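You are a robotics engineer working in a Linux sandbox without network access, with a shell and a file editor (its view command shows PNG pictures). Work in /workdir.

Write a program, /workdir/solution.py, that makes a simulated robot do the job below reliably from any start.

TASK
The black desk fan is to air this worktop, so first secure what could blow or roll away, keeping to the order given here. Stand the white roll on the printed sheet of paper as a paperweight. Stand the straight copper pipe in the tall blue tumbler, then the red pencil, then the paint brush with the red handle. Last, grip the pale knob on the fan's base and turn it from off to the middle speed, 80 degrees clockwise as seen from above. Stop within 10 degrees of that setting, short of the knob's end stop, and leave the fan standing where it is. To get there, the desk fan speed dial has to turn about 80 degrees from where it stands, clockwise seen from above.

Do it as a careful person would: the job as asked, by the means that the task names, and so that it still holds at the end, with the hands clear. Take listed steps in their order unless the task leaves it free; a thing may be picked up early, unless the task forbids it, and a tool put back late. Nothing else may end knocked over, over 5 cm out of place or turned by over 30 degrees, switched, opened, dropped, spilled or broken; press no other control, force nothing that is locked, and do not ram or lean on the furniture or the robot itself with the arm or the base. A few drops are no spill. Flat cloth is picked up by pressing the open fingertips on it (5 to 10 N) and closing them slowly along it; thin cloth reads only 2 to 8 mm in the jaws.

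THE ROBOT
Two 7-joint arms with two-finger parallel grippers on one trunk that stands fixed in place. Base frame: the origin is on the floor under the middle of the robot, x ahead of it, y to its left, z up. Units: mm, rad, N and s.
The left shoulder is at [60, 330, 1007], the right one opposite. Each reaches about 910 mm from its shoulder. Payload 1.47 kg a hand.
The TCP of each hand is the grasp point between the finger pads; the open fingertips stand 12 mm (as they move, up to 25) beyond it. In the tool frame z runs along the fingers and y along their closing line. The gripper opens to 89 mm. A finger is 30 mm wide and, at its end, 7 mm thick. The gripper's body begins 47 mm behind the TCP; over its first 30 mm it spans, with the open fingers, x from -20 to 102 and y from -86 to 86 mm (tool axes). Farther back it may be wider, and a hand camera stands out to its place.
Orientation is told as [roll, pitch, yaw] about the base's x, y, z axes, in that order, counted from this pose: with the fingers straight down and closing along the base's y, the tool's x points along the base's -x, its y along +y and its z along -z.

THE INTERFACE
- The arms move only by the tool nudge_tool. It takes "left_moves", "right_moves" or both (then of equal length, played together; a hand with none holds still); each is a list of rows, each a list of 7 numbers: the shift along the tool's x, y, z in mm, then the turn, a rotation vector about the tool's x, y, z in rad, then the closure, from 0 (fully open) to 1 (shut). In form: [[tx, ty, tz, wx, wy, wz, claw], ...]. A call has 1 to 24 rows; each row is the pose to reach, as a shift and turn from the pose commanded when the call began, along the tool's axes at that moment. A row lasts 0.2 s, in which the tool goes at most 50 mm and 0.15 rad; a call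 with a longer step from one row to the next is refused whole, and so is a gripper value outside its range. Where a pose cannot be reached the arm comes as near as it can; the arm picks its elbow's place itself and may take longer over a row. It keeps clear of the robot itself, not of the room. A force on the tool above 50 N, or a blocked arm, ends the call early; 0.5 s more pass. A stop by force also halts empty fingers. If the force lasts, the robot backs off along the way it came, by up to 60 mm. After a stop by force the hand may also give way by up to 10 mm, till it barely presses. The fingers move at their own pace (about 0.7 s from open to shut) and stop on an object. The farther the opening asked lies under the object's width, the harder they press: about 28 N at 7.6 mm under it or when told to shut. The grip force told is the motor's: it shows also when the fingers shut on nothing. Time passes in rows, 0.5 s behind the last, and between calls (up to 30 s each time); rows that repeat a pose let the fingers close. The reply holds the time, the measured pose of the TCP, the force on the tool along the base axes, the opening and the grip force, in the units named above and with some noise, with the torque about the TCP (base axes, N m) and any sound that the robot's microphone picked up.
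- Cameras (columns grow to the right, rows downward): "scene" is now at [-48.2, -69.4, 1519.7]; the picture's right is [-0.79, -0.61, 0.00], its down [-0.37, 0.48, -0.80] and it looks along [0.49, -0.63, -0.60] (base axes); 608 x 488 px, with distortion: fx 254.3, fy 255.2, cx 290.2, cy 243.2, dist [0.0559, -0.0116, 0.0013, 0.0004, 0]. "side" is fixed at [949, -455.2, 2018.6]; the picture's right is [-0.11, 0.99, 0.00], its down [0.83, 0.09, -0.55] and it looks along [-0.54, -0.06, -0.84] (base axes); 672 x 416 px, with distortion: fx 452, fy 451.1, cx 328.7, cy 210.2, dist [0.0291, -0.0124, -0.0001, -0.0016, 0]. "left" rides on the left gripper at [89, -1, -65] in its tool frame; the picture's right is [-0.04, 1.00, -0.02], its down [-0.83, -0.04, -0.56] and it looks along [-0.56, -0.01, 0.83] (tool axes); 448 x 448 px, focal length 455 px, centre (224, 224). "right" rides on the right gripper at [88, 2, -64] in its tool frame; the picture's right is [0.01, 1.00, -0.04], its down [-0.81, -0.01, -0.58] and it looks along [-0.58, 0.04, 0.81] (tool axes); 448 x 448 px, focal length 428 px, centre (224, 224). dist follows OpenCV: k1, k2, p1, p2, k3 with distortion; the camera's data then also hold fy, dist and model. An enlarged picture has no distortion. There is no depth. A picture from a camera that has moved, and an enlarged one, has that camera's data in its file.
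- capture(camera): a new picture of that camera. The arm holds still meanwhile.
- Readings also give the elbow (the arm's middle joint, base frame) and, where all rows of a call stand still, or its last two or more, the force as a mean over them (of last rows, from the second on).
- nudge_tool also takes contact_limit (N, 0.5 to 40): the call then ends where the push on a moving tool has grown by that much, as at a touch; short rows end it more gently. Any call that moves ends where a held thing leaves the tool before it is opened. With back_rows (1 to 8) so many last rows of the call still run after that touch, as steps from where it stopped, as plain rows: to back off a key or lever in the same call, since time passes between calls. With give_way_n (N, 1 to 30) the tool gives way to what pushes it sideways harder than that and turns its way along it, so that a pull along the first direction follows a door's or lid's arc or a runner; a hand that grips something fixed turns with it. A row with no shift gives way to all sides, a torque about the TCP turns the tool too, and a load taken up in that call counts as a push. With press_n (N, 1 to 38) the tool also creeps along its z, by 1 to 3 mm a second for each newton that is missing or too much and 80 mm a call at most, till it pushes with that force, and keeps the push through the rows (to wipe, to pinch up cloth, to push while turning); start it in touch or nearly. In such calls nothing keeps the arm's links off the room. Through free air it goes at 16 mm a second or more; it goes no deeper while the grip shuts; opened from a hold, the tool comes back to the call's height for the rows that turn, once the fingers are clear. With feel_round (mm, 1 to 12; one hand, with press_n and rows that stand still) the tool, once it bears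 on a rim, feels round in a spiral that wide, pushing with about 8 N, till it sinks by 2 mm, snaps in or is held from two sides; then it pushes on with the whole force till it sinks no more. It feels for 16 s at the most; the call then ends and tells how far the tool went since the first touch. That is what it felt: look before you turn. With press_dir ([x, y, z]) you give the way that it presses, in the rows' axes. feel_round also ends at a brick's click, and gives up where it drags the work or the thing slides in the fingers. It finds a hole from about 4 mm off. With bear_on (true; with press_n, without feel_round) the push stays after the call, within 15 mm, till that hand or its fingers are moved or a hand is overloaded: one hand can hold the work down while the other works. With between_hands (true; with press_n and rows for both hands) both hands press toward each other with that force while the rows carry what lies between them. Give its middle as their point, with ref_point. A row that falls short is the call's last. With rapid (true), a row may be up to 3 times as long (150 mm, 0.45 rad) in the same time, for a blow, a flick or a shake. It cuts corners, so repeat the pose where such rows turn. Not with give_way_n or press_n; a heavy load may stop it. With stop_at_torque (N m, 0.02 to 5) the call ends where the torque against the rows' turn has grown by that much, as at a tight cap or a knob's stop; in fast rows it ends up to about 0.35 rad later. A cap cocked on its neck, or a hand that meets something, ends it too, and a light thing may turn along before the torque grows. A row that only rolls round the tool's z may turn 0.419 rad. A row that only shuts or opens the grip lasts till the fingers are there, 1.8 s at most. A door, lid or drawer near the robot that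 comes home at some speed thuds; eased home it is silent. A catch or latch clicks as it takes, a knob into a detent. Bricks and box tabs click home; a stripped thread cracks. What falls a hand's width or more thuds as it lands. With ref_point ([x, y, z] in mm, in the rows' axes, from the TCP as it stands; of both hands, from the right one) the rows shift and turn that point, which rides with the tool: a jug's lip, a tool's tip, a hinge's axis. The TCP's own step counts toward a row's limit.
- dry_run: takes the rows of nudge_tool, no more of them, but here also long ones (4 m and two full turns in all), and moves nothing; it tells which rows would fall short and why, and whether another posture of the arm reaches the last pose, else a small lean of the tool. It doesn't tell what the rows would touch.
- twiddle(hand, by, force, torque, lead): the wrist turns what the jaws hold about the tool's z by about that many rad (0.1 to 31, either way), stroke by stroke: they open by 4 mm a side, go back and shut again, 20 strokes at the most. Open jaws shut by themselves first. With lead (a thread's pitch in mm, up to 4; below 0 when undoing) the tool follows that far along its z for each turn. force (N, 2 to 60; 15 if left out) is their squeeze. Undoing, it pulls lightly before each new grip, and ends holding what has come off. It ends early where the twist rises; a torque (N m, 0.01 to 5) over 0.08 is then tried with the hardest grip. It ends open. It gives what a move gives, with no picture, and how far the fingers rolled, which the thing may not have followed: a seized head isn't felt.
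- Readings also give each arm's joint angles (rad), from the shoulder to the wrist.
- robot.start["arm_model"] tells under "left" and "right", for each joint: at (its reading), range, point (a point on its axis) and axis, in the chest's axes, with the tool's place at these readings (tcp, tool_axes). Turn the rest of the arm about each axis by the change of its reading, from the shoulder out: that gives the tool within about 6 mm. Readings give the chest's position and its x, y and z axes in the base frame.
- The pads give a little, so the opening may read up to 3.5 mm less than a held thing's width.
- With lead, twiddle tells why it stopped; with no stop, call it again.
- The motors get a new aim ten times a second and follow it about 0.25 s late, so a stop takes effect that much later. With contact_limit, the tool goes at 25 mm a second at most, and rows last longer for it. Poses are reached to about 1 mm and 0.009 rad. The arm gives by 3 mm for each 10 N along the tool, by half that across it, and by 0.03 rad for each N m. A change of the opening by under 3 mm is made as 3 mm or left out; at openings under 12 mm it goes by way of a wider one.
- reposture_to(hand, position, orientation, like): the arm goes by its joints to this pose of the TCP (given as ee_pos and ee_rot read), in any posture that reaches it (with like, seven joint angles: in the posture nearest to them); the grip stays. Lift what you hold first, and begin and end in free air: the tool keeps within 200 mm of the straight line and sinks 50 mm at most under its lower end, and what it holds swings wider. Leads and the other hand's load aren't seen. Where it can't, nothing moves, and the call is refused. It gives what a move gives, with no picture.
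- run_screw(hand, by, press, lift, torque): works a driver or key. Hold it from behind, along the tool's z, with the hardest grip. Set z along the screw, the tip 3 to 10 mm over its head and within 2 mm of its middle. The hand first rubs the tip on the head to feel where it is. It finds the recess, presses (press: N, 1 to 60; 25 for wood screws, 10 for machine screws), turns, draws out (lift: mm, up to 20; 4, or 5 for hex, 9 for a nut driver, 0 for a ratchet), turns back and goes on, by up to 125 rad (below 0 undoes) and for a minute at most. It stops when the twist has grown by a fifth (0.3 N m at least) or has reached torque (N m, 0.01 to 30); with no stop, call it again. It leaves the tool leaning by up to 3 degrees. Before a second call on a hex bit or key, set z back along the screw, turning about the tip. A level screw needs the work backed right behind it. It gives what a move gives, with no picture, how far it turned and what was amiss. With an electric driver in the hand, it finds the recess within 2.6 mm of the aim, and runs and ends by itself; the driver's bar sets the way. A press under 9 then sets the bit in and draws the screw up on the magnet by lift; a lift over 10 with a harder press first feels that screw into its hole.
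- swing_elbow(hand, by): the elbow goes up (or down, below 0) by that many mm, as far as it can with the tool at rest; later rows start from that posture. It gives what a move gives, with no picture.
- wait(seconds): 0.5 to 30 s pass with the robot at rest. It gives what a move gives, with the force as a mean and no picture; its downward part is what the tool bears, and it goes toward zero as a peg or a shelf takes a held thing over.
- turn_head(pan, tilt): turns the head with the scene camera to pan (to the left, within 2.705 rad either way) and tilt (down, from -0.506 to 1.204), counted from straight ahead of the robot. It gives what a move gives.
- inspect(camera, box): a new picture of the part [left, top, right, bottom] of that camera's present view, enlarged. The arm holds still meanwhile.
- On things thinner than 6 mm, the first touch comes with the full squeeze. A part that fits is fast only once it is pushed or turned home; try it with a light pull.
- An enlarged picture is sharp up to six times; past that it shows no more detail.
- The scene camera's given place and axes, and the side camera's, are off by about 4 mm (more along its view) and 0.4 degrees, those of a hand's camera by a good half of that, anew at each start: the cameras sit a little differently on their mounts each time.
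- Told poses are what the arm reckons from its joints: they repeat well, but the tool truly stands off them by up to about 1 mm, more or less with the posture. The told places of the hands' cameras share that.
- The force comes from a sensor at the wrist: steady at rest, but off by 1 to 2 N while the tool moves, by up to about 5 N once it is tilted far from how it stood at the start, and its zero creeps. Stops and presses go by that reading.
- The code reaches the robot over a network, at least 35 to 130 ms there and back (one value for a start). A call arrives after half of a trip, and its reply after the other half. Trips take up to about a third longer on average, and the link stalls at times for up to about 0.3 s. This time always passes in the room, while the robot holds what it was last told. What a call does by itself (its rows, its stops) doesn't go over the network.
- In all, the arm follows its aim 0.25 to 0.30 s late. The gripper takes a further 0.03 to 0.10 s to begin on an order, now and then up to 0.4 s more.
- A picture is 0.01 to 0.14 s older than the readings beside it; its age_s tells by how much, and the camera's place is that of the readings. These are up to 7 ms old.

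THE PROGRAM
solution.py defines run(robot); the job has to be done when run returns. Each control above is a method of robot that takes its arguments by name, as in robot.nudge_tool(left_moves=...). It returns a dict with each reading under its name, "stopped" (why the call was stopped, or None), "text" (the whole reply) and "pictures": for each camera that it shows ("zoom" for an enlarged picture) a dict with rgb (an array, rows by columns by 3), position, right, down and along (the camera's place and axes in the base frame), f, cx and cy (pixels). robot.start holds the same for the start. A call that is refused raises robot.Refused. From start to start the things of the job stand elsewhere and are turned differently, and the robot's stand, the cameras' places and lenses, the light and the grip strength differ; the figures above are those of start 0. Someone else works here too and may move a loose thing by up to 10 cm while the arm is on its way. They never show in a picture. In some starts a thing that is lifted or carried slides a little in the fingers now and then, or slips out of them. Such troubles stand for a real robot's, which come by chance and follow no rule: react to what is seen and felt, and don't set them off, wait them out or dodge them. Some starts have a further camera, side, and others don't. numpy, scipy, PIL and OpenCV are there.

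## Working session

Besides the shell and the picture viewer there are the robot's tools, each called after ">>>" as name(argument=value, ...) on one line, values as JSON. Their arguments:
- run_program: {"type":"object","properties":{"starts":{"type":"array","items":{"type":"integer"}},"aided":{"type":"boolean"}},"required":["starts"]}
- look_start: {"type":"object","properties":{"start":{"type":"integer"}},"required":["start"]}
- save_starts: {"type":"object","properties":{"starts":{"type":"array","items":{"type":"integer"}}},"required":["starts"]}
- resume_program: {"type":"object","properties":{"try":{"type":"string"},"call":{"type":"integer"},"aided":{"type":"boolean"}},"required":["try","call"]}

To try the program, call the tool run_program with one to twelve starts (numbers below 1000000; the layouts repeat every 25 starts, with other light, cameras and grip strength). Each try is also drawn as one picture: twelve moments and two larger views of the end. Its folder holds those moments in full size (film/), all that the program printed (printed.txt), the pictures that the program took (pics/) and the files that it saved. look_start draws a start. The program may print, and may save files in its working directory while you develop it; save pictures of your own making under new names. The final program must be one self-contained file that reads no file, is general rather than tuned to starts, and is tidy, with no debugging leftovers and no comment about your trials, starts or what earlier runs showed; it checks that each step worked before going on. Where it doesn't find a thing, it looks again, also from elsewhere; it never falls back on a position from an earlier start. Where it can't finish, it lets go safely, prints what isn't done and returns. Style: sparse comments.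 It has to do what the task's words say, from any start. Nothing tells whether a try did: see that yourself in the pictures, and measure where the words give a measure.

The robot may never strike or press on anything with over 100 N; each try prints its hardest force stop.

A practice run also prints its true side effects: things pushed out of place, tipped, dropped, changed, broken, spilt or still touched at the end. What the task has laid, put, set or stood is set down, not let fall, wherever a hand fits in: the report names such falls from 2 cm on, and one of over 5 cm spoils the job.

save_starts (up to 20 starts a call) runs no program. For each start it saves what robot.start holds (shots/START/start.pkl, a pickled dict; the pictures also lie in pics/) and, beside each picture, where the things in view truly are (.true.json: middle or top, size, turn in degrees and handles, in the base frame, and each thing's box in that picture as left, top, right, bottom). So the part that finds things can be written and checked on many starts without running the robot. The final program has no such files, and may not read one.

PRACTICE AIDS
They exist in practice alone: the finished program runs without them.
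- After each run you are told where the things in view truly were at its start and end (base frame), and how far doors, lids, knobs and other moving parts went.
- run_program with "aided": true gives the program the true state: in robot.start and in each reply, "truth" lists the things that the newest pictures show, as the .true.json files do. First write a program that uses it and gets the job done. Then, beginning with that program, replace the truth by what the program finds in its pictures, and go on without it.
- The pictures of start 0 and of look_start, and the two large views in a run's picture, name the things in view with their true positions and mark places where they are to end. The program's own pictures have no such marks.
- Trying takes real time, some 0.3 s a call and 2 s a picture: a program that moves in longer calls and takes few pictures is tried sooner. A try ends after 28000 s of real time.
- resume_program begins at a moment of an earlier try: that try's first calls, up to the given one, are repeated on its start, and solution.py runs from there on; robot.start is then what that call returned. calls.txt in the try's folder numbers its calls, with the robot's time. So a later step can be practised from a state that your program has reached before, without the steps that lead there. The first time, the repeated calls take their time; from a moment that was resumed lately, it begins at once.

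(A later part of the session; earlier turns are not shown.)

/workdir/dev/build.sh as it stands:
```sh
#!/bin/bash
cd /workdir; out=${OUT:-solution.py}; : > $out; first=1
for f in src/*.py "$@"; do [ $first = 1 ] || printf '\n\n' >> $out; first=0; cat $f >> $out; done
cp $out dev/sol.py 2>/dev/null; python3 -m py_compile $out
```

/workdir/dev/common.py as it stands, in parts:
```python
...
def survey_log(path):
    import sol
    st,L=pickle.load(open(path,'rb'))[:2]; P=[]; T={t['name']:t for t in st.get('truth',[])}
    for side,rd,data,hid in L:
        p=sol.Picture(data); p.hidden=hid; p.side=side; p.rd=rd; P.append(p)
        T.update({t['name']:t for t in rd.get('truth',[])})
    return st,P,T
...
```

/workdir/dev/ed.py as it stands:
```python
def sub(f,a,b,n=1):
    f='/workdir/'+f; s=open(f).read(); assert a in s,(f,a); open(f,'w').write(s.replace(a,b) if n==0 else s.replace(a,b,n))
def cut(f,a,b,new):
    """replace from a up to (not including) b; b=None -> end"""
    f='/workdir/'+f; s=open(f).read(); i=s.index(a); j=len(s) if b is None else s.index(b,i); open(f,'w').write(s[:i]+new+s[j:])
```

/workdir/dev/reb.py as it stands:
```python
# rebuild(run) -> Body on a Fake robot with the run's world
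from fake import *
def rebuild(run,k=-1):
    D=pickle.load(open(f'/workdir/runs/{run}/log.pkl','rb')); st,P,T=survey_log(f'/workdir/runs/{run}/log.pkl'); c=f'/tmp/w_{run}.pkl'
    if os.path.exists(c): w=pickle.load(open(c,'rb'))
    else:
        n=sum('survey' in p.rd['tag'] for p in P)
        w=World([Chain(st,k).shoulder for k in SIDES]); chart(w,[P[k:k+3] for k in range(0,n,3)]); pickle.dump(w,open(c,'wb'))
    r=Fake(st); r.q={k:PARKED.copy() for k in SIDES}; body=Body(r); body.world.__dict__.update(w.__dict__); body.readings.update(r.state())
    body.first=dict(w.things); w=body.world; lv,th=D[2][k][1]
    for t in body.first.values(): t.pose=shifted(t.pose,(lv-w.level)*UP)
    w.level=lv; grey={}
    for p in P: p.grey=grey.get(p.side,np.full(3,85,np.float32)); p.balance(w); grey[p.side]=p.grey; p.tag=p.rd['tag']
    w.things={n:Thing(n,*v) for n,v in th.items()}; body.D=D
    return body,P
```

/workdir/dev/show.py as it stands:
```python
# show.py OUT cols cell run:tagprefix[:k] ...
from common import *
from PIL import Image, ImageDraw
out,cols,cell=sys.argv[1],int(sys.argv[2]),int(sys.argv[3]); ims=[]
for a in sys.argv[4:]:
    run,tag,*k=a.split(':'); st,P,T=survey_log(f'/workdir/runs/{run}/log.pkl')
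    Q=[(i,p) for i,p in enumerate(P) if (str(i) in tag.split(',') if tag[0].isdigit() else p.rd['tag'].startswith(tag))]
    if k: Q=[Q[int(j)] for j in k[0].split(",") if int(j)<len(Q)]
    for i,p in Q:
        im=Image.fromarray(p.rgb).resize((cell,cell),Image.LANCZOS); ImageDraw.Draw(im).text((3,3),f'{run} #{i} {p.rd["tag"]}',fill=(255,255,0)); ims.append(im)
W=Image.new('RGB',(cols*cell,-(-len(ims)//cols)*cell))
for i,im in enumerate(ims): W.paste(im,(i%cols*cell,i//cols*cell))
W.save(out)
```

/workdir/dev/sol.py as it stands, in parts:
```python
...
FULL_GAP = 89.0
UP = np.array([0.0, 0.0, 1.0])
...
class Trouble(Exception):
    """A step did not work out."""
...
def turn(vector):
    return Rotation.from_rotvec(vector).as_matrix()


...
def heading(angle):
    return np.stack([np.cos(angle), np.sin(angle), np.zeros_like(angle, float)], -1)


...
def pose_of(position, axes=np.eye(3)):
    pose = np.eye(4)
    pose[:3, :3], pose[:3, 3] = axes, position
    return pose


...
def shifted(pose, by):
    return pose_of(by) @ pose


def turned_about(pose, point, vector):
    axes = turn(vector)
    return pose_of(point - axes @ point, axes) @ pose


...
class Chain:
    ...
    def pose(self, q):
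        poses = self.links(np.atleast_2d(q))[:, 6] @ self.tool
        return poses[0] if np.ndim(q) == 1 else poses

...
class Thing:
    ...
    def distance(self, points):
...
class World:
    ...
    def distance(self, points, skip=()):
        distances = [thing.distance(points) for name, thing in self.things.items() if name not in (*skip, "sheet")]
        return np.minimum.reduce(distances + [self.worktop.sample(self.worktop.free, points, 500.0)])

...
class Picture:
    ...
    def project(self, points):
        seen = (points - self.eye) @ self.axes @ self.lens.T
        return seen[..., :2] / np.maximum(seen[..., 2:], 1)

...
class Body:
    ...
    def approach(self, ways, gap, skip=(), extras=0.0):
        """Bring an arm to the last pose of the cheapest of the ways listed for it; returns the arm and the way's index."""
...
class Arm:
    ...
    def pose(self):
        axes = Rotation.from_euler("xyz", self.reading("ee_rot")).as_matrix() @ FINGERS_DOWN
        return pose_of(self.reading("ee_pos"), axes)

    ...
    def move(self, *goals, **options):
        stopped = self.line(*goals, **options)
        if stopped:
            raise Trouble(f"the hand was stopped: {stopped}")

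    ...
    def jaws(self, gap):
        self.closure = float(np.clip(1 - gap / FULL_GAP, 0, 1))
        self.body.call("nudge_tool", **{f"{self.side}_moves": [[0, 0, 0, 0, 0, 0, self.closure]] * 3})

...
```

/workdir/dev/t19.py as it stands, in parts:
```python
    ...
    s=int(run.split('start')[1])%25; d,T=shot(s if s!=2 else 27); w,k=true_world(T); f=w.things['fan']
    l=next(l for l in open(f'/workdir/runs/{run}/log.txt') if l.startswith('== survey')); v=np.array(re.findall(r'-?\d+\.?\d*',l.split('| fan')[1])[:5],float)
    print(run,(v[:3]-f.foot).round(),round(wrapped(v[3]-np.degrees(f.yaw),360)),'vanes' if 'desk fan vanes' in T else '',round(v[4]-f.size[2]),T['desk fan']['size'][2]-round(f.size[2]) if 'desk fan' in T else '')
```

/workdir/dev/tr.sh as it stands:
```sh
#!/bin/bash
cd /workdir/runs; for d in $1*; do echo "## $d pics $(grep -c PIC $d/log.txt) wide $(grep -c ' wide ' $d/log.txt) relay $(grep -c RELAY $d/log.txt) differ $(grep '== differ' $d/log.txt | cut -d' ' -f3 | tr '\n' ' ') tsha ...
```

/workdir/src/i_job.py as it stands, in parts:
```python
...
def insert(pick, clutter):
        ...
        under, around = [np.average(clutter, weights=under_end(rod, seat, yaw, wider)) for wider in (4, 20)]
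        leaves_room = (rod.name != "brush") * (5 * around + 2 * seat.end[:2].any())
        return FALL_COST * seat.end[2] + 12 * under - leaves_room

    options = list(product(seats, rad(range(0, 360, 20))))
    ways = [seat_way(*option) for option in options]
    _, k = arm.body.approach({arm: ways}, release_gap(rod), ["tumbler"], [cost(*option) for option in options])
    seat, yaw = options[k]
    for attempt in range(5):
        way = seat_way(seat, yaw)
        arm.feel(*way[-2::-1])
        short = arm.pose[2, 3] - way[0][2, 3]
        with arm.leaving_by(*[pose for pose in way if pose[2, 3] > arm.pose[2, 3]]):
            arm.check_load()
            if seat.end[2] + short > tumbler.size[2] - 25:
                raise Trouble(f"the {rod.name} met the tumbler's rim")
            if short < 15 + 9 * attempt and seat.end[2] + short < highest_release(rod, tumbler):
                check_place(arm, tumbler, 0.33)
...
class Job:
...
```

View /workdir/pics/t.png

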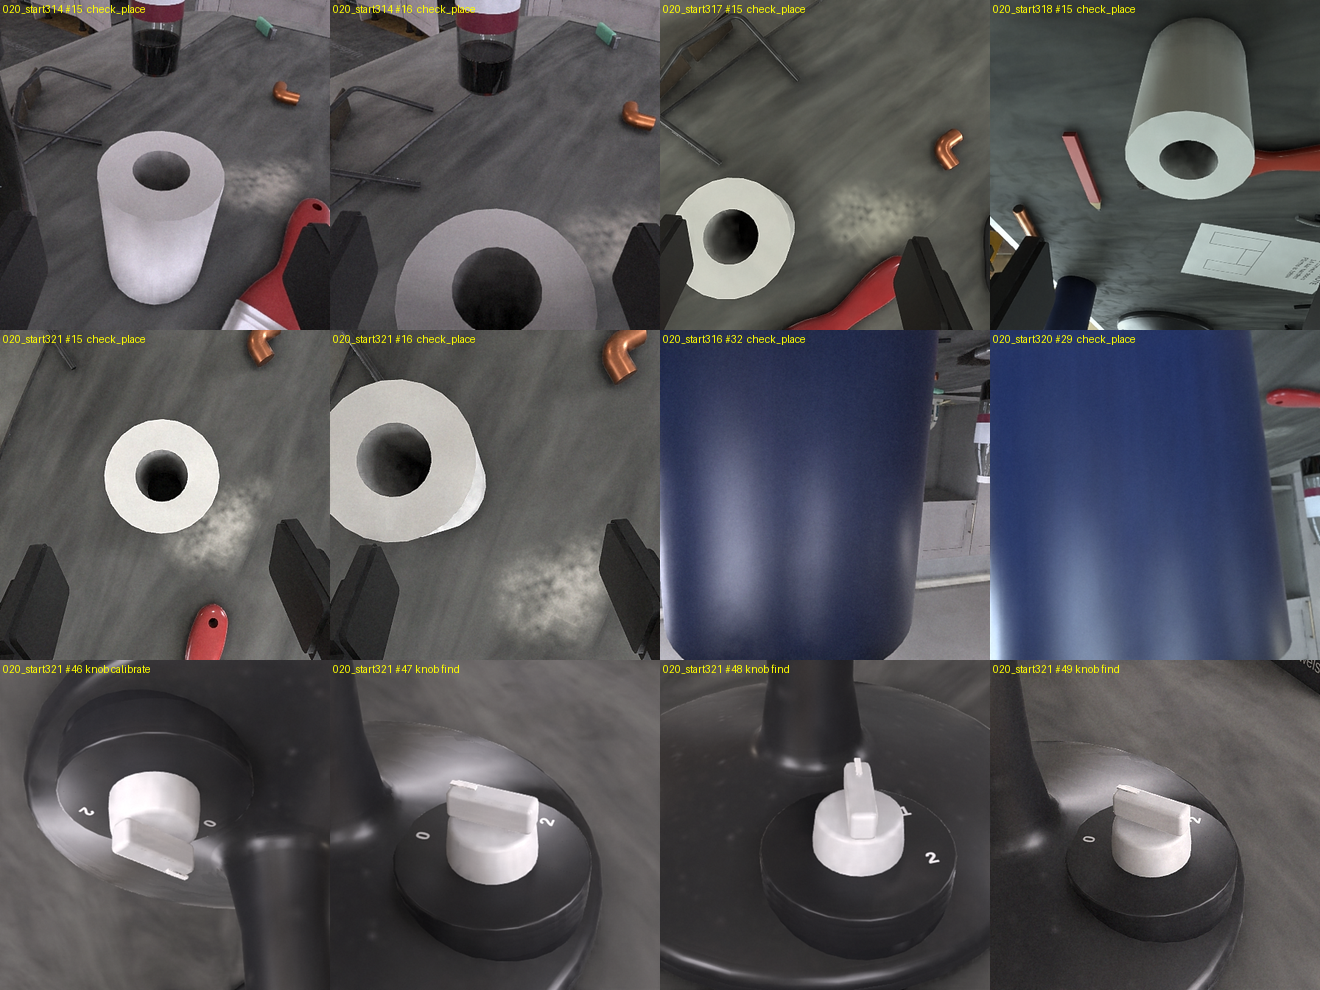

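```bash
cd /workdir/dev && cat > t18.py <<'E'
from reb import *
import re,glob
ims=[]
for d in sorted(sum([glob.glob(f'/workdir/runs/{a}*') for a in sys.argv[1:]],[])):
    st,P,T=survey_log(f'{d}/log.pkl'); L=open(f'{d}/log.txt').read().split('\n')
    ins=[i for i,l in enumerate(L) if l.startswith('== insert')]
    if len(ins)<3: continue
    for i in ins[:3]:
        j=next(j for j in range(i,len(L)) if "find ['tumbler']" in L[j]); k=int(next(l for l in L[j::-1] if 'PIC' in l).split()[1])
        v=np.array(re.findall(r'-?\d+\.?\d*',L[j])[:7],float); foot,size=v[:3],v[4:]; p=P[k]
        src=np.float32(p.project(foot+np.array([[-45,45,150],[45,45,150],[45,-45,150],[-45,-45,150]]))); S=140
        M=cv2.getPerspectiveTransform(src,np.float32([[0,0],[S,0],[S,S],[0,S]]))
        im=cv2.warpPerspective((np.clip(p.rgb/np.median(p.rgb,(0,1))/0.9,0,1)**0.6*255).astype(np.uint8),M,(S,S),flags=cv2.INTER_CUBIC)
        cv2.putText(im,d[-3:],(1,11),0,.4,(255,0,0)); ims.append(im)
while len(ims)%9: ims.append(ims[0]*0)
cv2.imwrite('/workdir/pics/t.png',np.vstack([np.hstack(ims[i:i+9]) for i in range(0,len(ims),9)])[...,::-1])
E
python3 t18.py 020
```

```text
(no output)
```

View /workdir/pics/t.png

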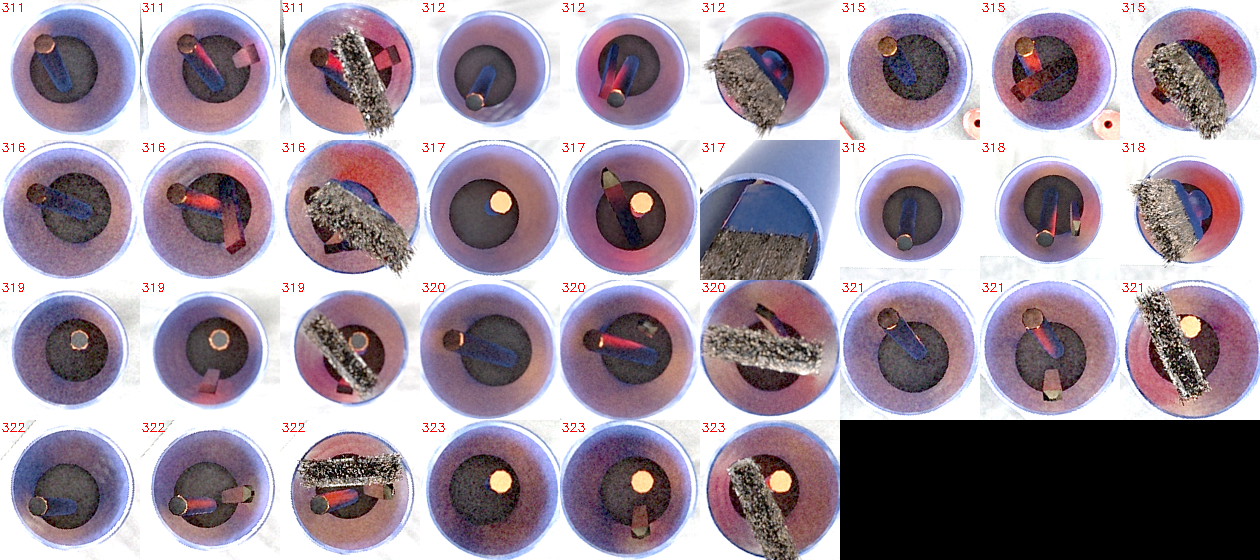

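```bash
cd /workdir && grep -h TROUBLE runs/017*/log.txt | sort | uniq -c | cut -c1-130; cd dev; python3 - <<'E'
from ed import *
sub('src/i_job.py','for attempt in range(5):\n        way','for attempt in range(8):\n        way')
E
cat > x_drop.py <<'E'
# dev only: lay the roll on its side on the way, then stop after the roll step
_set_down=set_down; DROPPED=[]
def set_down(arm,places,extras=0.0):
    if arm.load.name=='roll' and not DROPPED:
        DROPPED.append(1); w=arm.world; rng=np.random.default_rng(int(abs(arm.pose[0,3])*10))
        here=(arm.pose@arm.load.pose)[:3,3]*[1,1,0]+w.level*UP
        for k in range(40):
            foot=here+(w.things['sheet'].foot-here)*rng.uniform(0,.8); a=rng.uniform(0,6.28)
            poses=[turned_about(pose_of(foot+35*UP,turn(UP*y)),foot+70*UP,heading(a)*1.0)@np.linalg.inv(arm.load.pose) for y in np.arange(12)*np.pi/6]
            if w.distance(foot+70*UP)<80 and k<30: continue
            try: arm.body.approach({arm:[[p] for p in poses]},FULL_GAP); break
            except NoWay: pass
        arm.jaws(89); arm.move(shifted(arm.pose,60*UP)); arm.jaws(0)
        raise Trouble('dropped on purpose')
    return _set_down(arm,places,extras)
Job.stand_in_tumbler=lambda self,name: None
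Job.set_knob=lambda self: None
E
cd ..; dev/build.sh dev/x_log.py dev/x_drop.py
```

```text
      5 TROUBLE Trouble no arm can take the roll to its place
      8 TROUBLE Trouble the arm was stopped: stopped (left hand): the held thing left the tool; the commanded pose is now the meas
      1 TROUBLE Trouble the arm was stopped: stopped (right hand): the arm was blocked (forearm on something outside); the command
      3 TROUBLE Trouble the brush does not go down into the tumbler
      1 TROUBLE Trouble the brush slipped out of the fingers
      2 TROUBLE Trouble the jaws did not close on the brush as they should
      1 TROUBLE Trouble the jaws did not close on the pencil as they should
      3 TROUBLE Trouble the pencil slipped out of the fingers
      1 TROUBLE Trouble the roll is no longer where it was seen
     10 TROUBLE Trouble the tumbler is no longer where it was seen
```

>>> run_program(starts=[308,314,300,303,305,318,322,319])

```text
start 308: the program ran to its end; ended at 263 s after 144 calls; force stops 0; side effects: tape roll tipped; picture: runs/021_start308/film.png
truly, at the start (base frame, mm): masking film roll middle [768.0, 848.0, 944.0], turned -151.0 degrees; delivery note middle [778.0, 519.0, 897.0], its own corners [[697.0, 619.0, 897.0], [657.0, 476.0, 897.0], [859.0, 419.0, 897.0], [899.0, 561.0, 897.0]], 100% lying open; copper pipe offcut middle [674.0, 634.0, 904.0], turned 11.0 degrees; tall tumbler middle [540.0, 832.0, 987.0], turned -95.0 degrees; carpenters pencil middle [477.0, 877.0, 900.0], turned 87.0 degrees; paint brush middle [740.0, 739.0, 905.0], turned -176.0 degrees; desk fan speed dial middle [539.0, 193.0, 944.0], turned to 0.0 degrees (shut 0.0, open 120.0); desk fan vanes middle [565.0, 204.0, 1162.0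], turned to 0.0 degrees (shut 0.0, open 180.0); desk fan middle [604.0, 220.0, 1096.0], turned -68.0 degrees
truly, at the end (base frame, mm): masking film roll middle [793.0, 537.0, 932.0], turned -150.0 degrees; delivery note middle [781.0, 519.0, 897.0], its own corners [[704.0, 622.0, 897.0], [658.0, 481.0, 897.0], [858.0, 417.0, 897.0], [904.0, 558.0, 897.0]], 100% lying open; copper pipe offcut middle [674.0, 634.0, 904.0], turned 11.0 degrees; tall tumbler middle [540.0, 832.0, 987.0], turned -95.0 degrees; carpenters pencil middle [477.0, 877.0, 900.0], turned 87.0 degrees; paint brush middle [740.0, 739.0, 905.0], turned -176.0 degrees; desk fan speed dial middle [539.0, 193.0, 944.0], turned to 0.0 degrees (shut 0.0, open 120.0)
truly, parts that move: desk fan speed dial turns from 0 (shut) to 120 (open) degrees: 0 at the start, 0 to 0 on the way, 0 at the end; desk fan vanes turns from 0 (shut) to 180 (open) degrees: 0 at the start, 0 to 0 on the way, 0 at the end; shallow glass cupboard door turns from 0 (shut) to 100 (open) degrees: 19.7 at the start, 19.7 to 19.7 on the way, 19.7 at the end
Stopped because the roll is nowhere to be seen. Not done: stand the roll on the sheet, stand the pipe in the tumbler, stand the pencil in the tumbler, stand the brush in the tumbler, turn the knob to the middle speed.

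start 314: the program ran to its end; ended at 291 s after 172 calls; force stops 0; side effects: tape roll tipped; tape roll lies mostly off the cloth; masking film roll was let fall 2 cm into its place; picture: runs/021_start314/film.png
truly, at the start (base frame, mm): masking film roll middle [810.0, 182.0, 977.0], turned 90.0 degrees; delivery note middle [827.0, -141.0, 927.0], its own corners [[757.0, -27.0, 927.0], [697.0, -168.0, 927.0], [896.0, -254.0, 928.0], [957.0, -114.0, 927.0]], 100% lying open; copper pipe offcut middle [644.0, 107.0, 935.0], turned 66.0 degrees; tall tumbler middle [615.0, -250.0, 1020.0], turned -158.0 degrees; carpenters pencil middle [490.0, 124.0, 931.0], turned -66.0 degrees; paint brush middle [820.0, 87.0, 936.0], turned 177.0 degrees; desk fan speed dial middle [545.0, -444.0, 976.0], turned to 0.0 degrees (shut 0.0, open 120.0); desk fan vanes middle [575.0, -443.0, 1201.0], turned to 0.0 degrees (shut 0.0, open 180.0)
truly, at the end (base frame, mm): masking film roll middle [887.0, -37.0, 964.0], turned 176.0 degrees; delivery note middle [829.0, -146.0, 927.0], its own corners [[756.0, -36.0, 927.0], [700.0, -178.0, 927.0], [902.0, -257.0, 928.0], [958.0, -114.0, 927.0]], 100% lying open; copper pipe offcut middle [644.0, 107.0, 935.0], turned 66.0 degrees; tall tumbler middle [615.0, -250.0, 1020.0], turned -158.0 degrees; carpenters pencil middle [490.0, 124.0, 931.0], turned -66.0 degrees; paint brush middle [820.0, 87.0, 936.0], turned 177.0 degrees; desk fan speed dial middle [545.0, -444.0, 976.0], turned to 0.0 degrees (shut 0.0, open 120.0)
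truly, parts that move: desk fan speed dial turns from 0 (shut) to 120 (open) degrees: 0 at the start, 0 to 0 on the way, 0 at the end; desk fan vanes turns from 0 (shut) to 180 (open) degrees: 0 at the start, 0 to 0 on the way, 0 at the end
Stopped because the roll is nowhere to be seen. Not done: stand the roll on the sheet, stand the pipe in the tumbler, stand the pencil in the tumbler, stand the brush in the tumbler, turn the knob to the middle speed.

start 300: the program ran to its end; ended at 212 s after 124 calls; force stops 0; side effects: none; picture: runs/021_start300/film.png
truly, at the start (base frame, mm): masking film roll middle [611.0, -704.0, 925.0], turned 55.0 degrees; delivery note middle [476.0, -1012.0, 877.0], its own corners [[488.0, -888.0, 876.0], [363.0, -959.0, 876.0], [464.0, -1137.0, 877.0], [590.0, -1065.0, 876.0]], 100% lying open; copper pipe offcut middle [508.0, -554.0, 883.0], turned 60.0 degrees; tall tumbler middle [284.0, -940.0, 964.0], turned -14.0 degrees; carpenters pencil middle [385.0, -666.0, 880.0], turned 172.0 degrees; paint brush middle [629.0, -831.0, 884.0], turned -39.0 degrees; desk fan speed dial middle [102.0, -1070.0, 922.0], turned to 0.0 degrees (shut 0.0, open 120.0)
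truly, at the end (base frame, mm): masking film roll middle [477.0, -1010.0, 925.0], turned -82.0 degrees; delivery note middle [476.0, -1013.0, 877.0], its own corners [[488.0, -888.0, 876.0], [363.0, -959.0, 876.0], [464.0, -1137.0, 877.0], [589.0, -1066.0, 876.0]], 100% lying open; copper pipe offcut middle [508.0, -554.0, 883.0], turned 60.0 degrees; tall tumbler middle [284.0, -940.0, 964.0], turned -14.0 degrees; carpenters pencil middle [385.0, -666.0, 880.0], turned 172.0 degrees; paint brush middle [629.0, -831.0, 884.0], turned -39.0 degrees; desk fan speed dial middle [102.0, -1070.0, 922.0], turned to 0.0 degrees (shut 0.0, open 120.0)
truly, parts that move: desk fan speed dial turns from 0 (shut) to 120 (open) degrees: 0 at the start, 0 to 0 on the way, 0 at the end; desk fan vanes turns from 0 (shut) to 180 (open) degrees: 0 at the start, 0 to 0 on the way, 0 at the end; shallow glass cupboard door turns from 0 (shut) to 100 (open) degrees: 0 at the start, 0 to 0 on the way, 0 at the end

start 303: the program ran to its end; ended at 161 s after 90 calls; force stops 0; side effects: none; picture: runs/021_start303/film.png
truly, at the start (base frame, mm): masking film roll middle [827.0, 254.0, 907.0], turned 51.0 degrees; delivery note middle [808.0, -92.0, 860.0], its own corners [[734.0, 6.0, 860.0], [690.0, -129.0, 860.0], [883.0, -191.0, 860.0], [926.0, -55.0, 860.0]], 100% lying open; copper pipe offcut middle [570.0, 186.0, 867.0], turned 5.0 degrees; tall tumbler middle [537.0, 96.0, 946.0], turned -163.0 degrees; carpenters pencil middle [488.0, -63.0, 863.0], turned 150.0 degrees; paint brush middle [780.0, 118.0, 868.0], turned -178.0 degrees; desk fan speed dial middle [567.0, -385.0, 905.0], turned to 0.0 degrees (shut 0.0, open 120.0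); drink shaker lid middle [677.0, 337.0, 1048.0], turned 147.0 degrees; desk fan vanes middle [594.0, -381.0, 1115.0], turned to 0.0 degrees (shut 0.0, open 180.0)
truly, at the end (base frame, mm): masking film roll middle [809.0, -93.0, 907.0], turned 0.0 degrees; delivery note middle [808.0, -92.0, 860.0], its own corners [[734.0, 6.0, 860.0], [690.0, -129.0, 860.0], [882.0, -191.0, 860.0], [926.0, -55.0, 860.0]], 100% lying open; copper pipe offcut middle [570.0, 186.0, 867.0], turned 5.0 degrees; tall tumbler middle [537.0, 96.0, 946.0], turned -163.0 degrees; carpenters pencil middle [488.0, -63.0, 863.0], turned 150.0 degrees; paint brush middle [780.0, 112.0, 868.0], turned 175.0 degrees; desk fan speed dial middle [567.0, -385.0, 905.0], turned to 0.0 degrees (shut 0.0, open 120.0)
truly, parts that move: desk fan speed dial turns from 0 (shut) to 120 (open) degrees: 0 at the start, 0 to 0 on the way, 0 at the end; desk fan vanes turns from 0 (shut) to 180 (open) degrees: 0 at the start, 0 to 0 on the way, 0 at the end; shallow china cupboard door turns from 0 (shut) to 100 (open) degrees: 0 at the start, 0 to 0 on the way, 0 at the end

start 305: the program ran to its end; ended at 544 s after 291 calls; force stops 0; side effects: tape roll tipped; picture: runs/021_start305/film.png
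truly, at the start (base frame, mm): masking film roll middle [710.0, 886.0, 922.0], turned 78.0 degrees; delivery note middle [766.0, 554.0, 875.0], its own corners [[687.0, 649.0, 875.0], [650.0, 511.0, 875.0], [845.0, 459.0, 875.0], [882.0, 597.0, 875.0]], 100% lying open; copper pipe offcut middle [535.0, 650.0, 882.0], turned -68.0 degrees; tall tumbler middle [543.0, 512.0, 962.0], turned -176.0 degrees; carpenters pencil middle [442.0, 690.0, 878.0], turned 129.0 degrees; paint brush middle [728.0, 763.0, 883.0], turned -175.0 degrees; desk fan speed dial middle [563.0, 217.0, 921.0], turned to 0.0 degrees (shut 0.0, open 120.0); desk fan vanes middle [585.0, 234.0, 1130.0], turned to 0.0 degrees (shut 0.0, open 180.0)
truly, at the end (base frame, mm): masking film roll middle [793.0, 577.0, 910.0], turned 55.0 degrees; delivery note middle [764.0, 557.0, 875.0], its own corners [[687.0, 654.0, 875.0], [647.0, 517.0, 875.0], [841.0, 460.0, 875.0], [881.0, 596.0, 875.0]], 100% lying open; copper pipe offcut middle [535.0, 650.0, 882.0], turned -68.0 degrees; tall tumbler middle [543.0, 512.0, 962.0], turned -176.0 degrees; carpenters pencil middle [442.0, 690.0, 878.0], turned 129.0 degrees; paint brush middle [728.0, 763.0, 883.0], turned -175.0 degrees; desk fan speed dial middle [563.0, 217.0, 921.0], turned to 0.0 degrees (shut 0.0, open 120.0)
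truly, parts that move: desk fan speed dial turns from 0 (shut) to 120 (open) degrees: 0 at the start, 0 to 0 on the way, 0 at the end; desk fan vanes turns from 0 (shut) to 180 (open) degrees: 0 at the start, 0 to 0 on the way, 0 at the end; outer curved door turns from 0 (shut) to 80 (open) degrees: 0 at the start, 0 to 0 on the way, 0 at the end
Stopped because the roll is nowhere to be seen. Not done: stand the roll on the sheet, stand the pipe in the tumbler, stand the pencil in the tumbler, stand the brush in the tumbler, turn the knob to the middle speed.

start 318: the program ran to its end; ended at 244 s after 135 calls; force stops 0; side effects: tape roll tipped; masking film roll was let fall 4 cm into its place; picture: runs/021_start318/film.png
truly, at the start (base frame, mm): masking film roll middle [155.0, 915.0, 876.0], turned -159.0 degrees; delivery note middle [460.0, 955.0, 829.0], its own corners [[361.0, 889.0, 829.0], [489.0, 840.0, 829.0], [558.0, 1022.0, 829.0], [430.0, 1070.0, 829.0]], 100% lying open; copper pipe offcut middle [362.0, 666.0, 836.0], turned 167.0 degrees; tall tumbler middle [534.0, 656.0, 912.0], turned 73.0 degrees; carpenters pencil middle [262.0, 784.0, 832.0], turned -8.0 degrees; paint brush middle [256.0, 940.0, 837.0], turned -91.0 degrees; desk fan speed dial middle [736.0, 702.0, 873.0], turned to 0.0 degrees (shut 0.0, open 120.0); drink shaker lid middle [-8.0, 808.0, 1006.0], turned -109.0 degrees; drink shaker middle [-8.0, 808.0, 904.0], turned -109.0 degrees
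truly, at the end (base frame, mm): masking film roll middle [392.0, 924.0, 864.0], turned 18.0 degrees; delivery note middle [460.0, 955.0, 829.0], its own corners [[361.0, 889.0, 829.0], [489.0, 840.0, 829.0], [558.0, 1022.0, 829.0], [430.0, 1071.0, 829.0]], 100% lying open; copper pipe offcut middle [362.0, 666.0, 836.0], turned 167.0 degrees; tall tumbler middle [534.0, 656.0, 912.0], turned 73.0 degrees; carpenters pencil middle [262.0, 784.0, 832.0], turned -8.0 degrees; paint brush middle [256.0, 940.0, 837.0], turned -91.0 degrees; desk fan speed dial middle [736.0, 702.0, 873.0], turned to 0.0 degrees (shut 0.0, open 120.0)
truly, parts that move: desk fan speed dial turns from 0 (shut) to 120 (open) degrees: 0 at the start, 0 to 0 on the way, 0 at the end; desk fan vanes turns from 0 (shut) to 180 (open) degrees: 0 at the start, 0 to 0 on the way, 0 at the end; shallow glass cupboard door turns from 0 (shut) to 100 (open) degrees: 0 at the start, 0 to 0 on the way, 0 at the end
Stopped because the roll is nowhere to be seen. Not done: stand the roll on the sheet, stand the pipe in the tumbler, stand the pencil in the tumbler, stand the brush in the tumbler, turn the knob to the middle speed.

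start 322: the program ran to its end; ended at 168 s after 98 calls; force stops 0; side effects: none; picture: runs/021_start322/film.png
truly, at the start (base frame, mm): masking film roll middle [700.0, -878.0, 952.0], turned -11.0 degrees; delivery note middle [421.0, -1048.0, 905.0], its own corners [[436.0, -920.0, 905.0], [306.0, -992.0, 905.0], [407.0, -1176.0, 905.0], [537.0, -1104.0, 905.0]], 100% lying open; copper pipe offcut middle [303.0, -845.0, 912.0], turned 38.0 degrees; tall tumbler middle [161.0, -881.0, 995.0], turned 134.0 degrees; carpenters pencil middle [420.0, -577.0, 908.0], turned 106.0 degrees; paint brush middle [545.0, -861.0, 913.0], turned 135.0 degrees; desk fan speed dial middle [10.0, -1135.0, 952.0], turned to 0.0 degrees (shut 0.0, open 120.0)
truly, at the end (base frame, mm): masking film roll middle [422.0, -1045.0, 953.0], turned -79.0 degrees; delivery note middle [422.0, -1049.0, 905.0], its own corners [[437.0, -921.0, 905.0], [307.0, -991.0, 905.0], [406.0, -1176.0, 905.0], [536.0, -1106.0, 905.0]], 100% lying open; copper pipe offcut middle [303.0, -845.0, 912.0], turned 38.0 degrees; tall tumbler middle [161.0, -881.0, 995.0], turned 134.0 degrees; carpenters pencil middle [420.0, -577.0, 908.0], turned 106.0 degrees; paint brush middle [545.0, -861.0, 913.0], turned 135.0 degrees; desk fan speed dial middle [10.0, -1135.0, 952.0], turned to 0.0 degrees (shut 0.0, open 120.0)
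truly, parts that move: desk fan speed dial turns from 0 (shut) to 120 (open) degrees: 0 at the start, 0 to 0 on the way, 0 at the end; desk fan vanes turns from 0 (shut) to 180 (open) degrees: 0 at the start, 0 to 0 on the way, 0 at the end; outer curved door turns from 0 (shut) to 80 (open) degrees: 0 at the start, 0 to 0 on the way, 0 at the end

start 319: the program ran to its end; ended at 247 s after 135 calls; force stops 0; side effects: none; picture: runs/021_start319/film.png
truly, at the start (base frame, mm): masking film roll middle [819.0, 206.0, 900.0], turned 80.0 degrees; delivery note middle [789.0, -135.0, 854.0], its own corners [[718.0, -36.0, 854.0], [672.0, -169.0, 854.0], [860.0, -235.0, 854.0], [907.0, -102.0, 854.0]], 100% lying open; copper pipe offcut middle [578.0, 63.0, 860.0], turned 153.0 degrees; tall tumbler middle [621.0, -22.0, 939.0], turned -86.0 degrees; carpenters pencil middle [459.0, -76.0, 857.0], turned -95.0 degrees; paint brush middle [779.0, 105.0, 861.0], turned -12.0 degrees; desk fan speed dial middle [548.0, -467.0, 898.0], turned to 0.0 degrees (shut 0.0, open 120.0); drink shaker lid middle [636.0, 250.0, 1037.0], turned 153.0 degrees
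truly, at the end (base frame, mm): masking film roll middle [789.0, -137.0, 901.0], turned 22.0 degrees; delivery note middle [789.0, -135.0, 854.0], its own corners [[718.0, -36.0, 854.0], [672.0, -169.0, 854.0], [860.0, -235.0, 854.0], [907.0, -102.0, 854.0]], 100% lying open; copper pipe offcut middle [578.0, 63.0, 860.0], turned 153.0 degrees; tall tumbler middle [621.0, -22.0, 939.0], turned -86.0 degrees; carpenters pencil middle [459.0, -76.0, 857.0], turned -95.0 degrees; paint brush middle [779.0, 105.0, 861.0], turned -12.0 degrees; desk fan speed dial middle [548.0, -467.0, 898.0], turned to 0.0 degrees (shut 0.0, open 120.0)
truly, parts that move: desk fan speed dial turns from 0 (shut) to 120 (open) degrees: 0 at the start, 0 to 0 on the way, 0 at the end; desk fan vanes turns from 0 (shut) to 180 (open) degrees: 0 at the start, 0 to 0 on the way, 0 at the end; shallow glass cupboard door turns from 0 (shut) to 100 (open) degrees: 0 at the start, 0 to 0 on the way, 0 at the end
```

```bash
cd /workdir
dev/build.sh; dev/tr.sh 021; grep -h "plan_pick\|find \['roll" runs/021_start3{00,03,05,19,22}/log.txt | cut -c1-110
```

```text
## 021_start300 pics 42 wide 9 relay 0 differ  tshare 
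68:TROUBLE Trouble the hand was stopped: it fell short
## 021_start303 pics 24 wide 0 relay 1 differ  tshare 
73:TROUBLE Trouble dropped on purpose
## 021_start305 pics 96 wide 14 relay 0 differ  tshare 
67:TROUBLE Trouble dropped on purpose
96:TROUBLE Trouble the roll is no longer where it was seen
175:TROUBLE Trouble the jaws did not close on the roll as they should
205:TROUBLE Trouble the jaws did not close on the roll as they should
235:TROUBLE Trouble the jaws did not close on the roll as they should
336:TROUBLE Missing the roll is nowhere to be seen
## 021_start308 pics 48 wide 9 relay 0 differ  tshare 
69:TROUBLE Trouble dropped on purpose
158:TROUBLE Missing the roll is nowhere to be seen
## 021_start314 pics 52 wide 22 relay 0 differ  tshare 
61:TROUBLE Trouble the roll is no longer where it was seen
86:TROUBLE Trouble dropped on purpose
195:TROUBLE Missing the roll is nowhere to be seen
## 021_start318 pics 48 wide 11 relay 0 differ  tshare 
66:TROUBLE Trouble dropped on purpose
149:TROUBLE Missing the roll is nowhere to be seen
## 021_start319 pics 32 wide 0 relay 3 differ  tshare 
70:TROUBLE Trouble the roll is no longer where it was seen
101:TROUBLE Trouble dropped on purpose
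## 021_start322 pics 28 wide 2 relay 0 differ  tshare 
73:TROUBLE Trouble dropped on purpose
== find ['roll'] [ 610.5 -703.4  876.6] yaw 0 [72.4 72.4 97.2]  cpu1
== plan_pick [] right tilt 60 u along 0 skew 0.0 open 89 cost 0.9  cpu1
== find ['roll'] [ 508.1 -802.   911. ] yaw -86 [68.8 68.8 97.9] LYING cpu15
== plan_pick [] right tilt 60 d along 0 skew 0.0 open 89 cost 0.9  cpu4
== find ['roll'] [  476.4 -1005.    876.6] yaw 0 [ 74.  74. 100.]  cpu1
== find ['roll'] [828.6 254.9 860.4] yaw 0 [68.7 68.7 93. ]  cpu1
== plan_pick [] left tilt 40 u along 0 skew 0.0 open 89 cost 4.9 RELAY cpu3
== find ['roll'] [832.5 148.4 894.4] yaw 88 [67.9 67.9 94.3] LYING cpu1
== plan_pick [] left tilt 75 u along 0 skew 0.0 open 89 cost 4.2  cpu6
== find ['roll'] [806.  -92.3 860.4] yaw 0 [70.5 70.5 95.4]  cpu1
== find ['roll'] [709.6 887.  875.7] yaw 0 [69.9 69.9 93.1]  cpu1
== plan_pick [] left tilt 60 u along 0 skew 0.0 open 89 cost 1.6  cpu1
== find ['roll'] [707.6 646.8 875.7] yaw 0 [65.3 65.3 88.3]  cpu8
== plan_pick [] left tilt 20 u along 0 skew 0.0 open 89 cost 0.7  cpu1
== find ['roll'] [708.6 646.5 875.7] yaw 0 [65. 65. 88.]  cpu29
== plan_pick [] left tilt 20 u along 0 skew 0.0 open 89 cost 0.7  cpu1
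== find ['roll'] [707.8 647.2 875.7] yaw 0 [65.5 65.5 88.5]  cpu7
== plan_pick [] left tilt 20 u along 0 skew 0.0 open 89 cost 0.7  cpu1
== find ['roll'] [708.9 645.9 875.7] yaw 0 [64.9 64.9 87.8]  cpu6
== plan_pick [] left tilt 20 u along 0 skew 0.0 open 89 cost 0.7  cpu1
!! find ['roll'] Missing the roll is nowhere to be seen
== find ['roll'] [816.7 205.7 853.3] yaw 0 [70.5 70.5 95.3]  cpu2
== plan_pick [] left tilt 20 d along 0 skew 0.0 open 89 cost 4.7 RELAY cpu3
== find ['roll'] [810.8 256.2 853.3] yaw 0 [70.7 70.7 95.5]  cpu1
== plan_pick [] left tilt 20 u along 0 skew 0.0 open 89 cost 4.7 RELAY cpu2
== find ['roll'] [799.8 145.4 888.1] yaw 73 [69.5 69.5 94.9] LYING cpu1
== plan_pick [] left tilt 60 u along 0 skew 0.0 open 89 cost 5.4 RELAY cpu9
== find ['roll'] [ 528.5 -222.1  853.3] yaw 0 [69.9 69.9 94.2]  cpu1
== plan_pick [] right tilt 20 u along 0 skew 0.0 open 89 cost 0.7  cpu2
== find ['roll'] [ 787.4 -136.   853.3] yaw 0 [71.1 71.1 96.2]  cpu1
== find ['roll'] [ 701.4 -877.2  904.8] yaw 0 [69.4 69.4 94.3]  cpu1
== plan_pick [] right tilt 60 d along 0 skew 0.0 open 89 cost 1.0  cpu1
== find ['roll'] [  511.2 -1009.6   938.1] yaw 80 [66.6 66.6 92.4] LYING cpu6
== plan_pick [] right tilt 60 d along 0 skew 0.0 open 89 cost 0.8  cpu3
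== find ['roll'] [  423.2 -1042.8   904.8] yaw 0 [71.4 71.4 96.5]  cpu1
```

```bash
cd /workdir/dev && for r in 308 314 318 305 300; do echo $r; grep 'PIC' ../runs/021_start$r/log.txt | sed -n '17,32p' | awk '{printf "%s:%s:%s %s %s| ",$2,$4,$6,$7,$8}'; echo; done; python3 show.py ../pics/t.png 5 260 021_start308:roll:1,2,3,4,5 021_start314:roll:2,3,4,5,6 021_start318:roll:1,2,3,4,5 021_start305:roll:1,2,3,4,5
```

```text
308
16:check_place:  | 17:sheet:el70 [0.3, 5.2,| 18:roll:el58 [3.7, 4.6,| 19:roll:el58 [1.2, 3.1,| 20:roll:el45 [3.9, 4.0]| 21:roll:wide el75 [2.5,| 22:roll:el58 [2.2, 6.9,| 23:roll:el45 [1.9, 4.6,| 24:roll:el72 [2.8, 4.0,| 25:roll:el72 [] | 26:roll:el45 [3.9, 5.1,| 27:roll:el45 [3.2, 6.8,| 28:roll:wide el75 [4.1,| 29:roll:wide el45 [5.1,| 30:roll:wide el75 [0.9,| 31:roll:el45 [2.2, 2.7]| 
314
16:check_place:  | 17:sheet:el70 [0.3, 4.8,| 18:roll:el58 [0.2, 0.8,| 19:check_place:  | 20:check_place:  | 21:sheet:el70 [0.5, 3.7,| 22:roll:el58 [4.5, 6.1,| 23:roll:el58 [5.1, 5.5,| 24:roll:wide el75 [7.1,| 25:roll:wide el75 [4.1,| 26:roll:wide el75 [5.1,| 27:roll:wide el75 [3.7,| 28:roll:wide el75 [2.8,| 29:roll:wide el60 [4.3,| 30:roll:el72 [5.6, 8.3,| 31:roll:el58 [5.1] | 
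318
16:check_place:  | 17:sheet:el70 [0.9, 4.7,| 18:roll:el58 [2.5, 5.2,| 19:roll:el58 [3.8, 4.2,| 20:roll:el45 [3.6, 6.3,| 21:roll:wide el75 [3.5,| 22:roll:el45 [4.8, 7.6,| 23:roll:wide el75 [3.3,| 24:roll:el58 [3.2, 3.5,| 25:roll:el58 [2.3, 4.0,| 26:roll:el58 [3.7, 4.1,| 27:roll:el58 [3.2, 4.6]| 28:roll:wide el75 [5.2,| 29:roll:el58 [3.2, 4.9,| 30:roll:el58 [3.1, 5.3,| 31:roll:wide el45 [2.7,| 
305
16:check_place:  | 17:sheet:el70 [0.3, 5.3,| 18:roll:el58 [3.8, 3.9,| 19:roll:el58 [1.2, 3.8,| 20:roll:wide el75 [3.5,| 21:roll:el58 [3.7, 4.4,| 22:roll:el45 [3.1, 6.6]| 23:roll:el58 [0.8, 4.2,| 24:check_place:  | 25:sheet:el70 [0.6, 5.0,| 26:roll:el58 [1.3, 4.1,| 27:roll:el58 [4.3, 4.8,| 28:roll:el58 [1.1, 3.0,| 29:roll:wide el75 [1.8,| 30:roll:wide el75 [3.8,| 31:roll:el72 [3.1, 3.1,| 
300
16:check_place:  | 17:sheet:el70 [0.2, 5.5,| 18:roll:el58 [7.2] | 19:roll:el58 [3.7, 5.3,| 20:roll:wide el75 [4.5,| 21:roll:wide el75 [3.0,| 22:roll:el72 [6.6, 8.5]| 23:roll:wide el75 [3.9,| 24:roll:el58 [2.5, 4.2]| 25:roll:el58 [5.1, 5.6]| 26:roll:wide el75 [9.1,| 27:roll:el58 [4.0, 5.5]| 28:roll:wide el75 [2.6,| 29:roll:wide el75 [3.4,| 30:roll:wide el45 [5.5,| 31:roll:el45 [3.1, 4.0]| 
```

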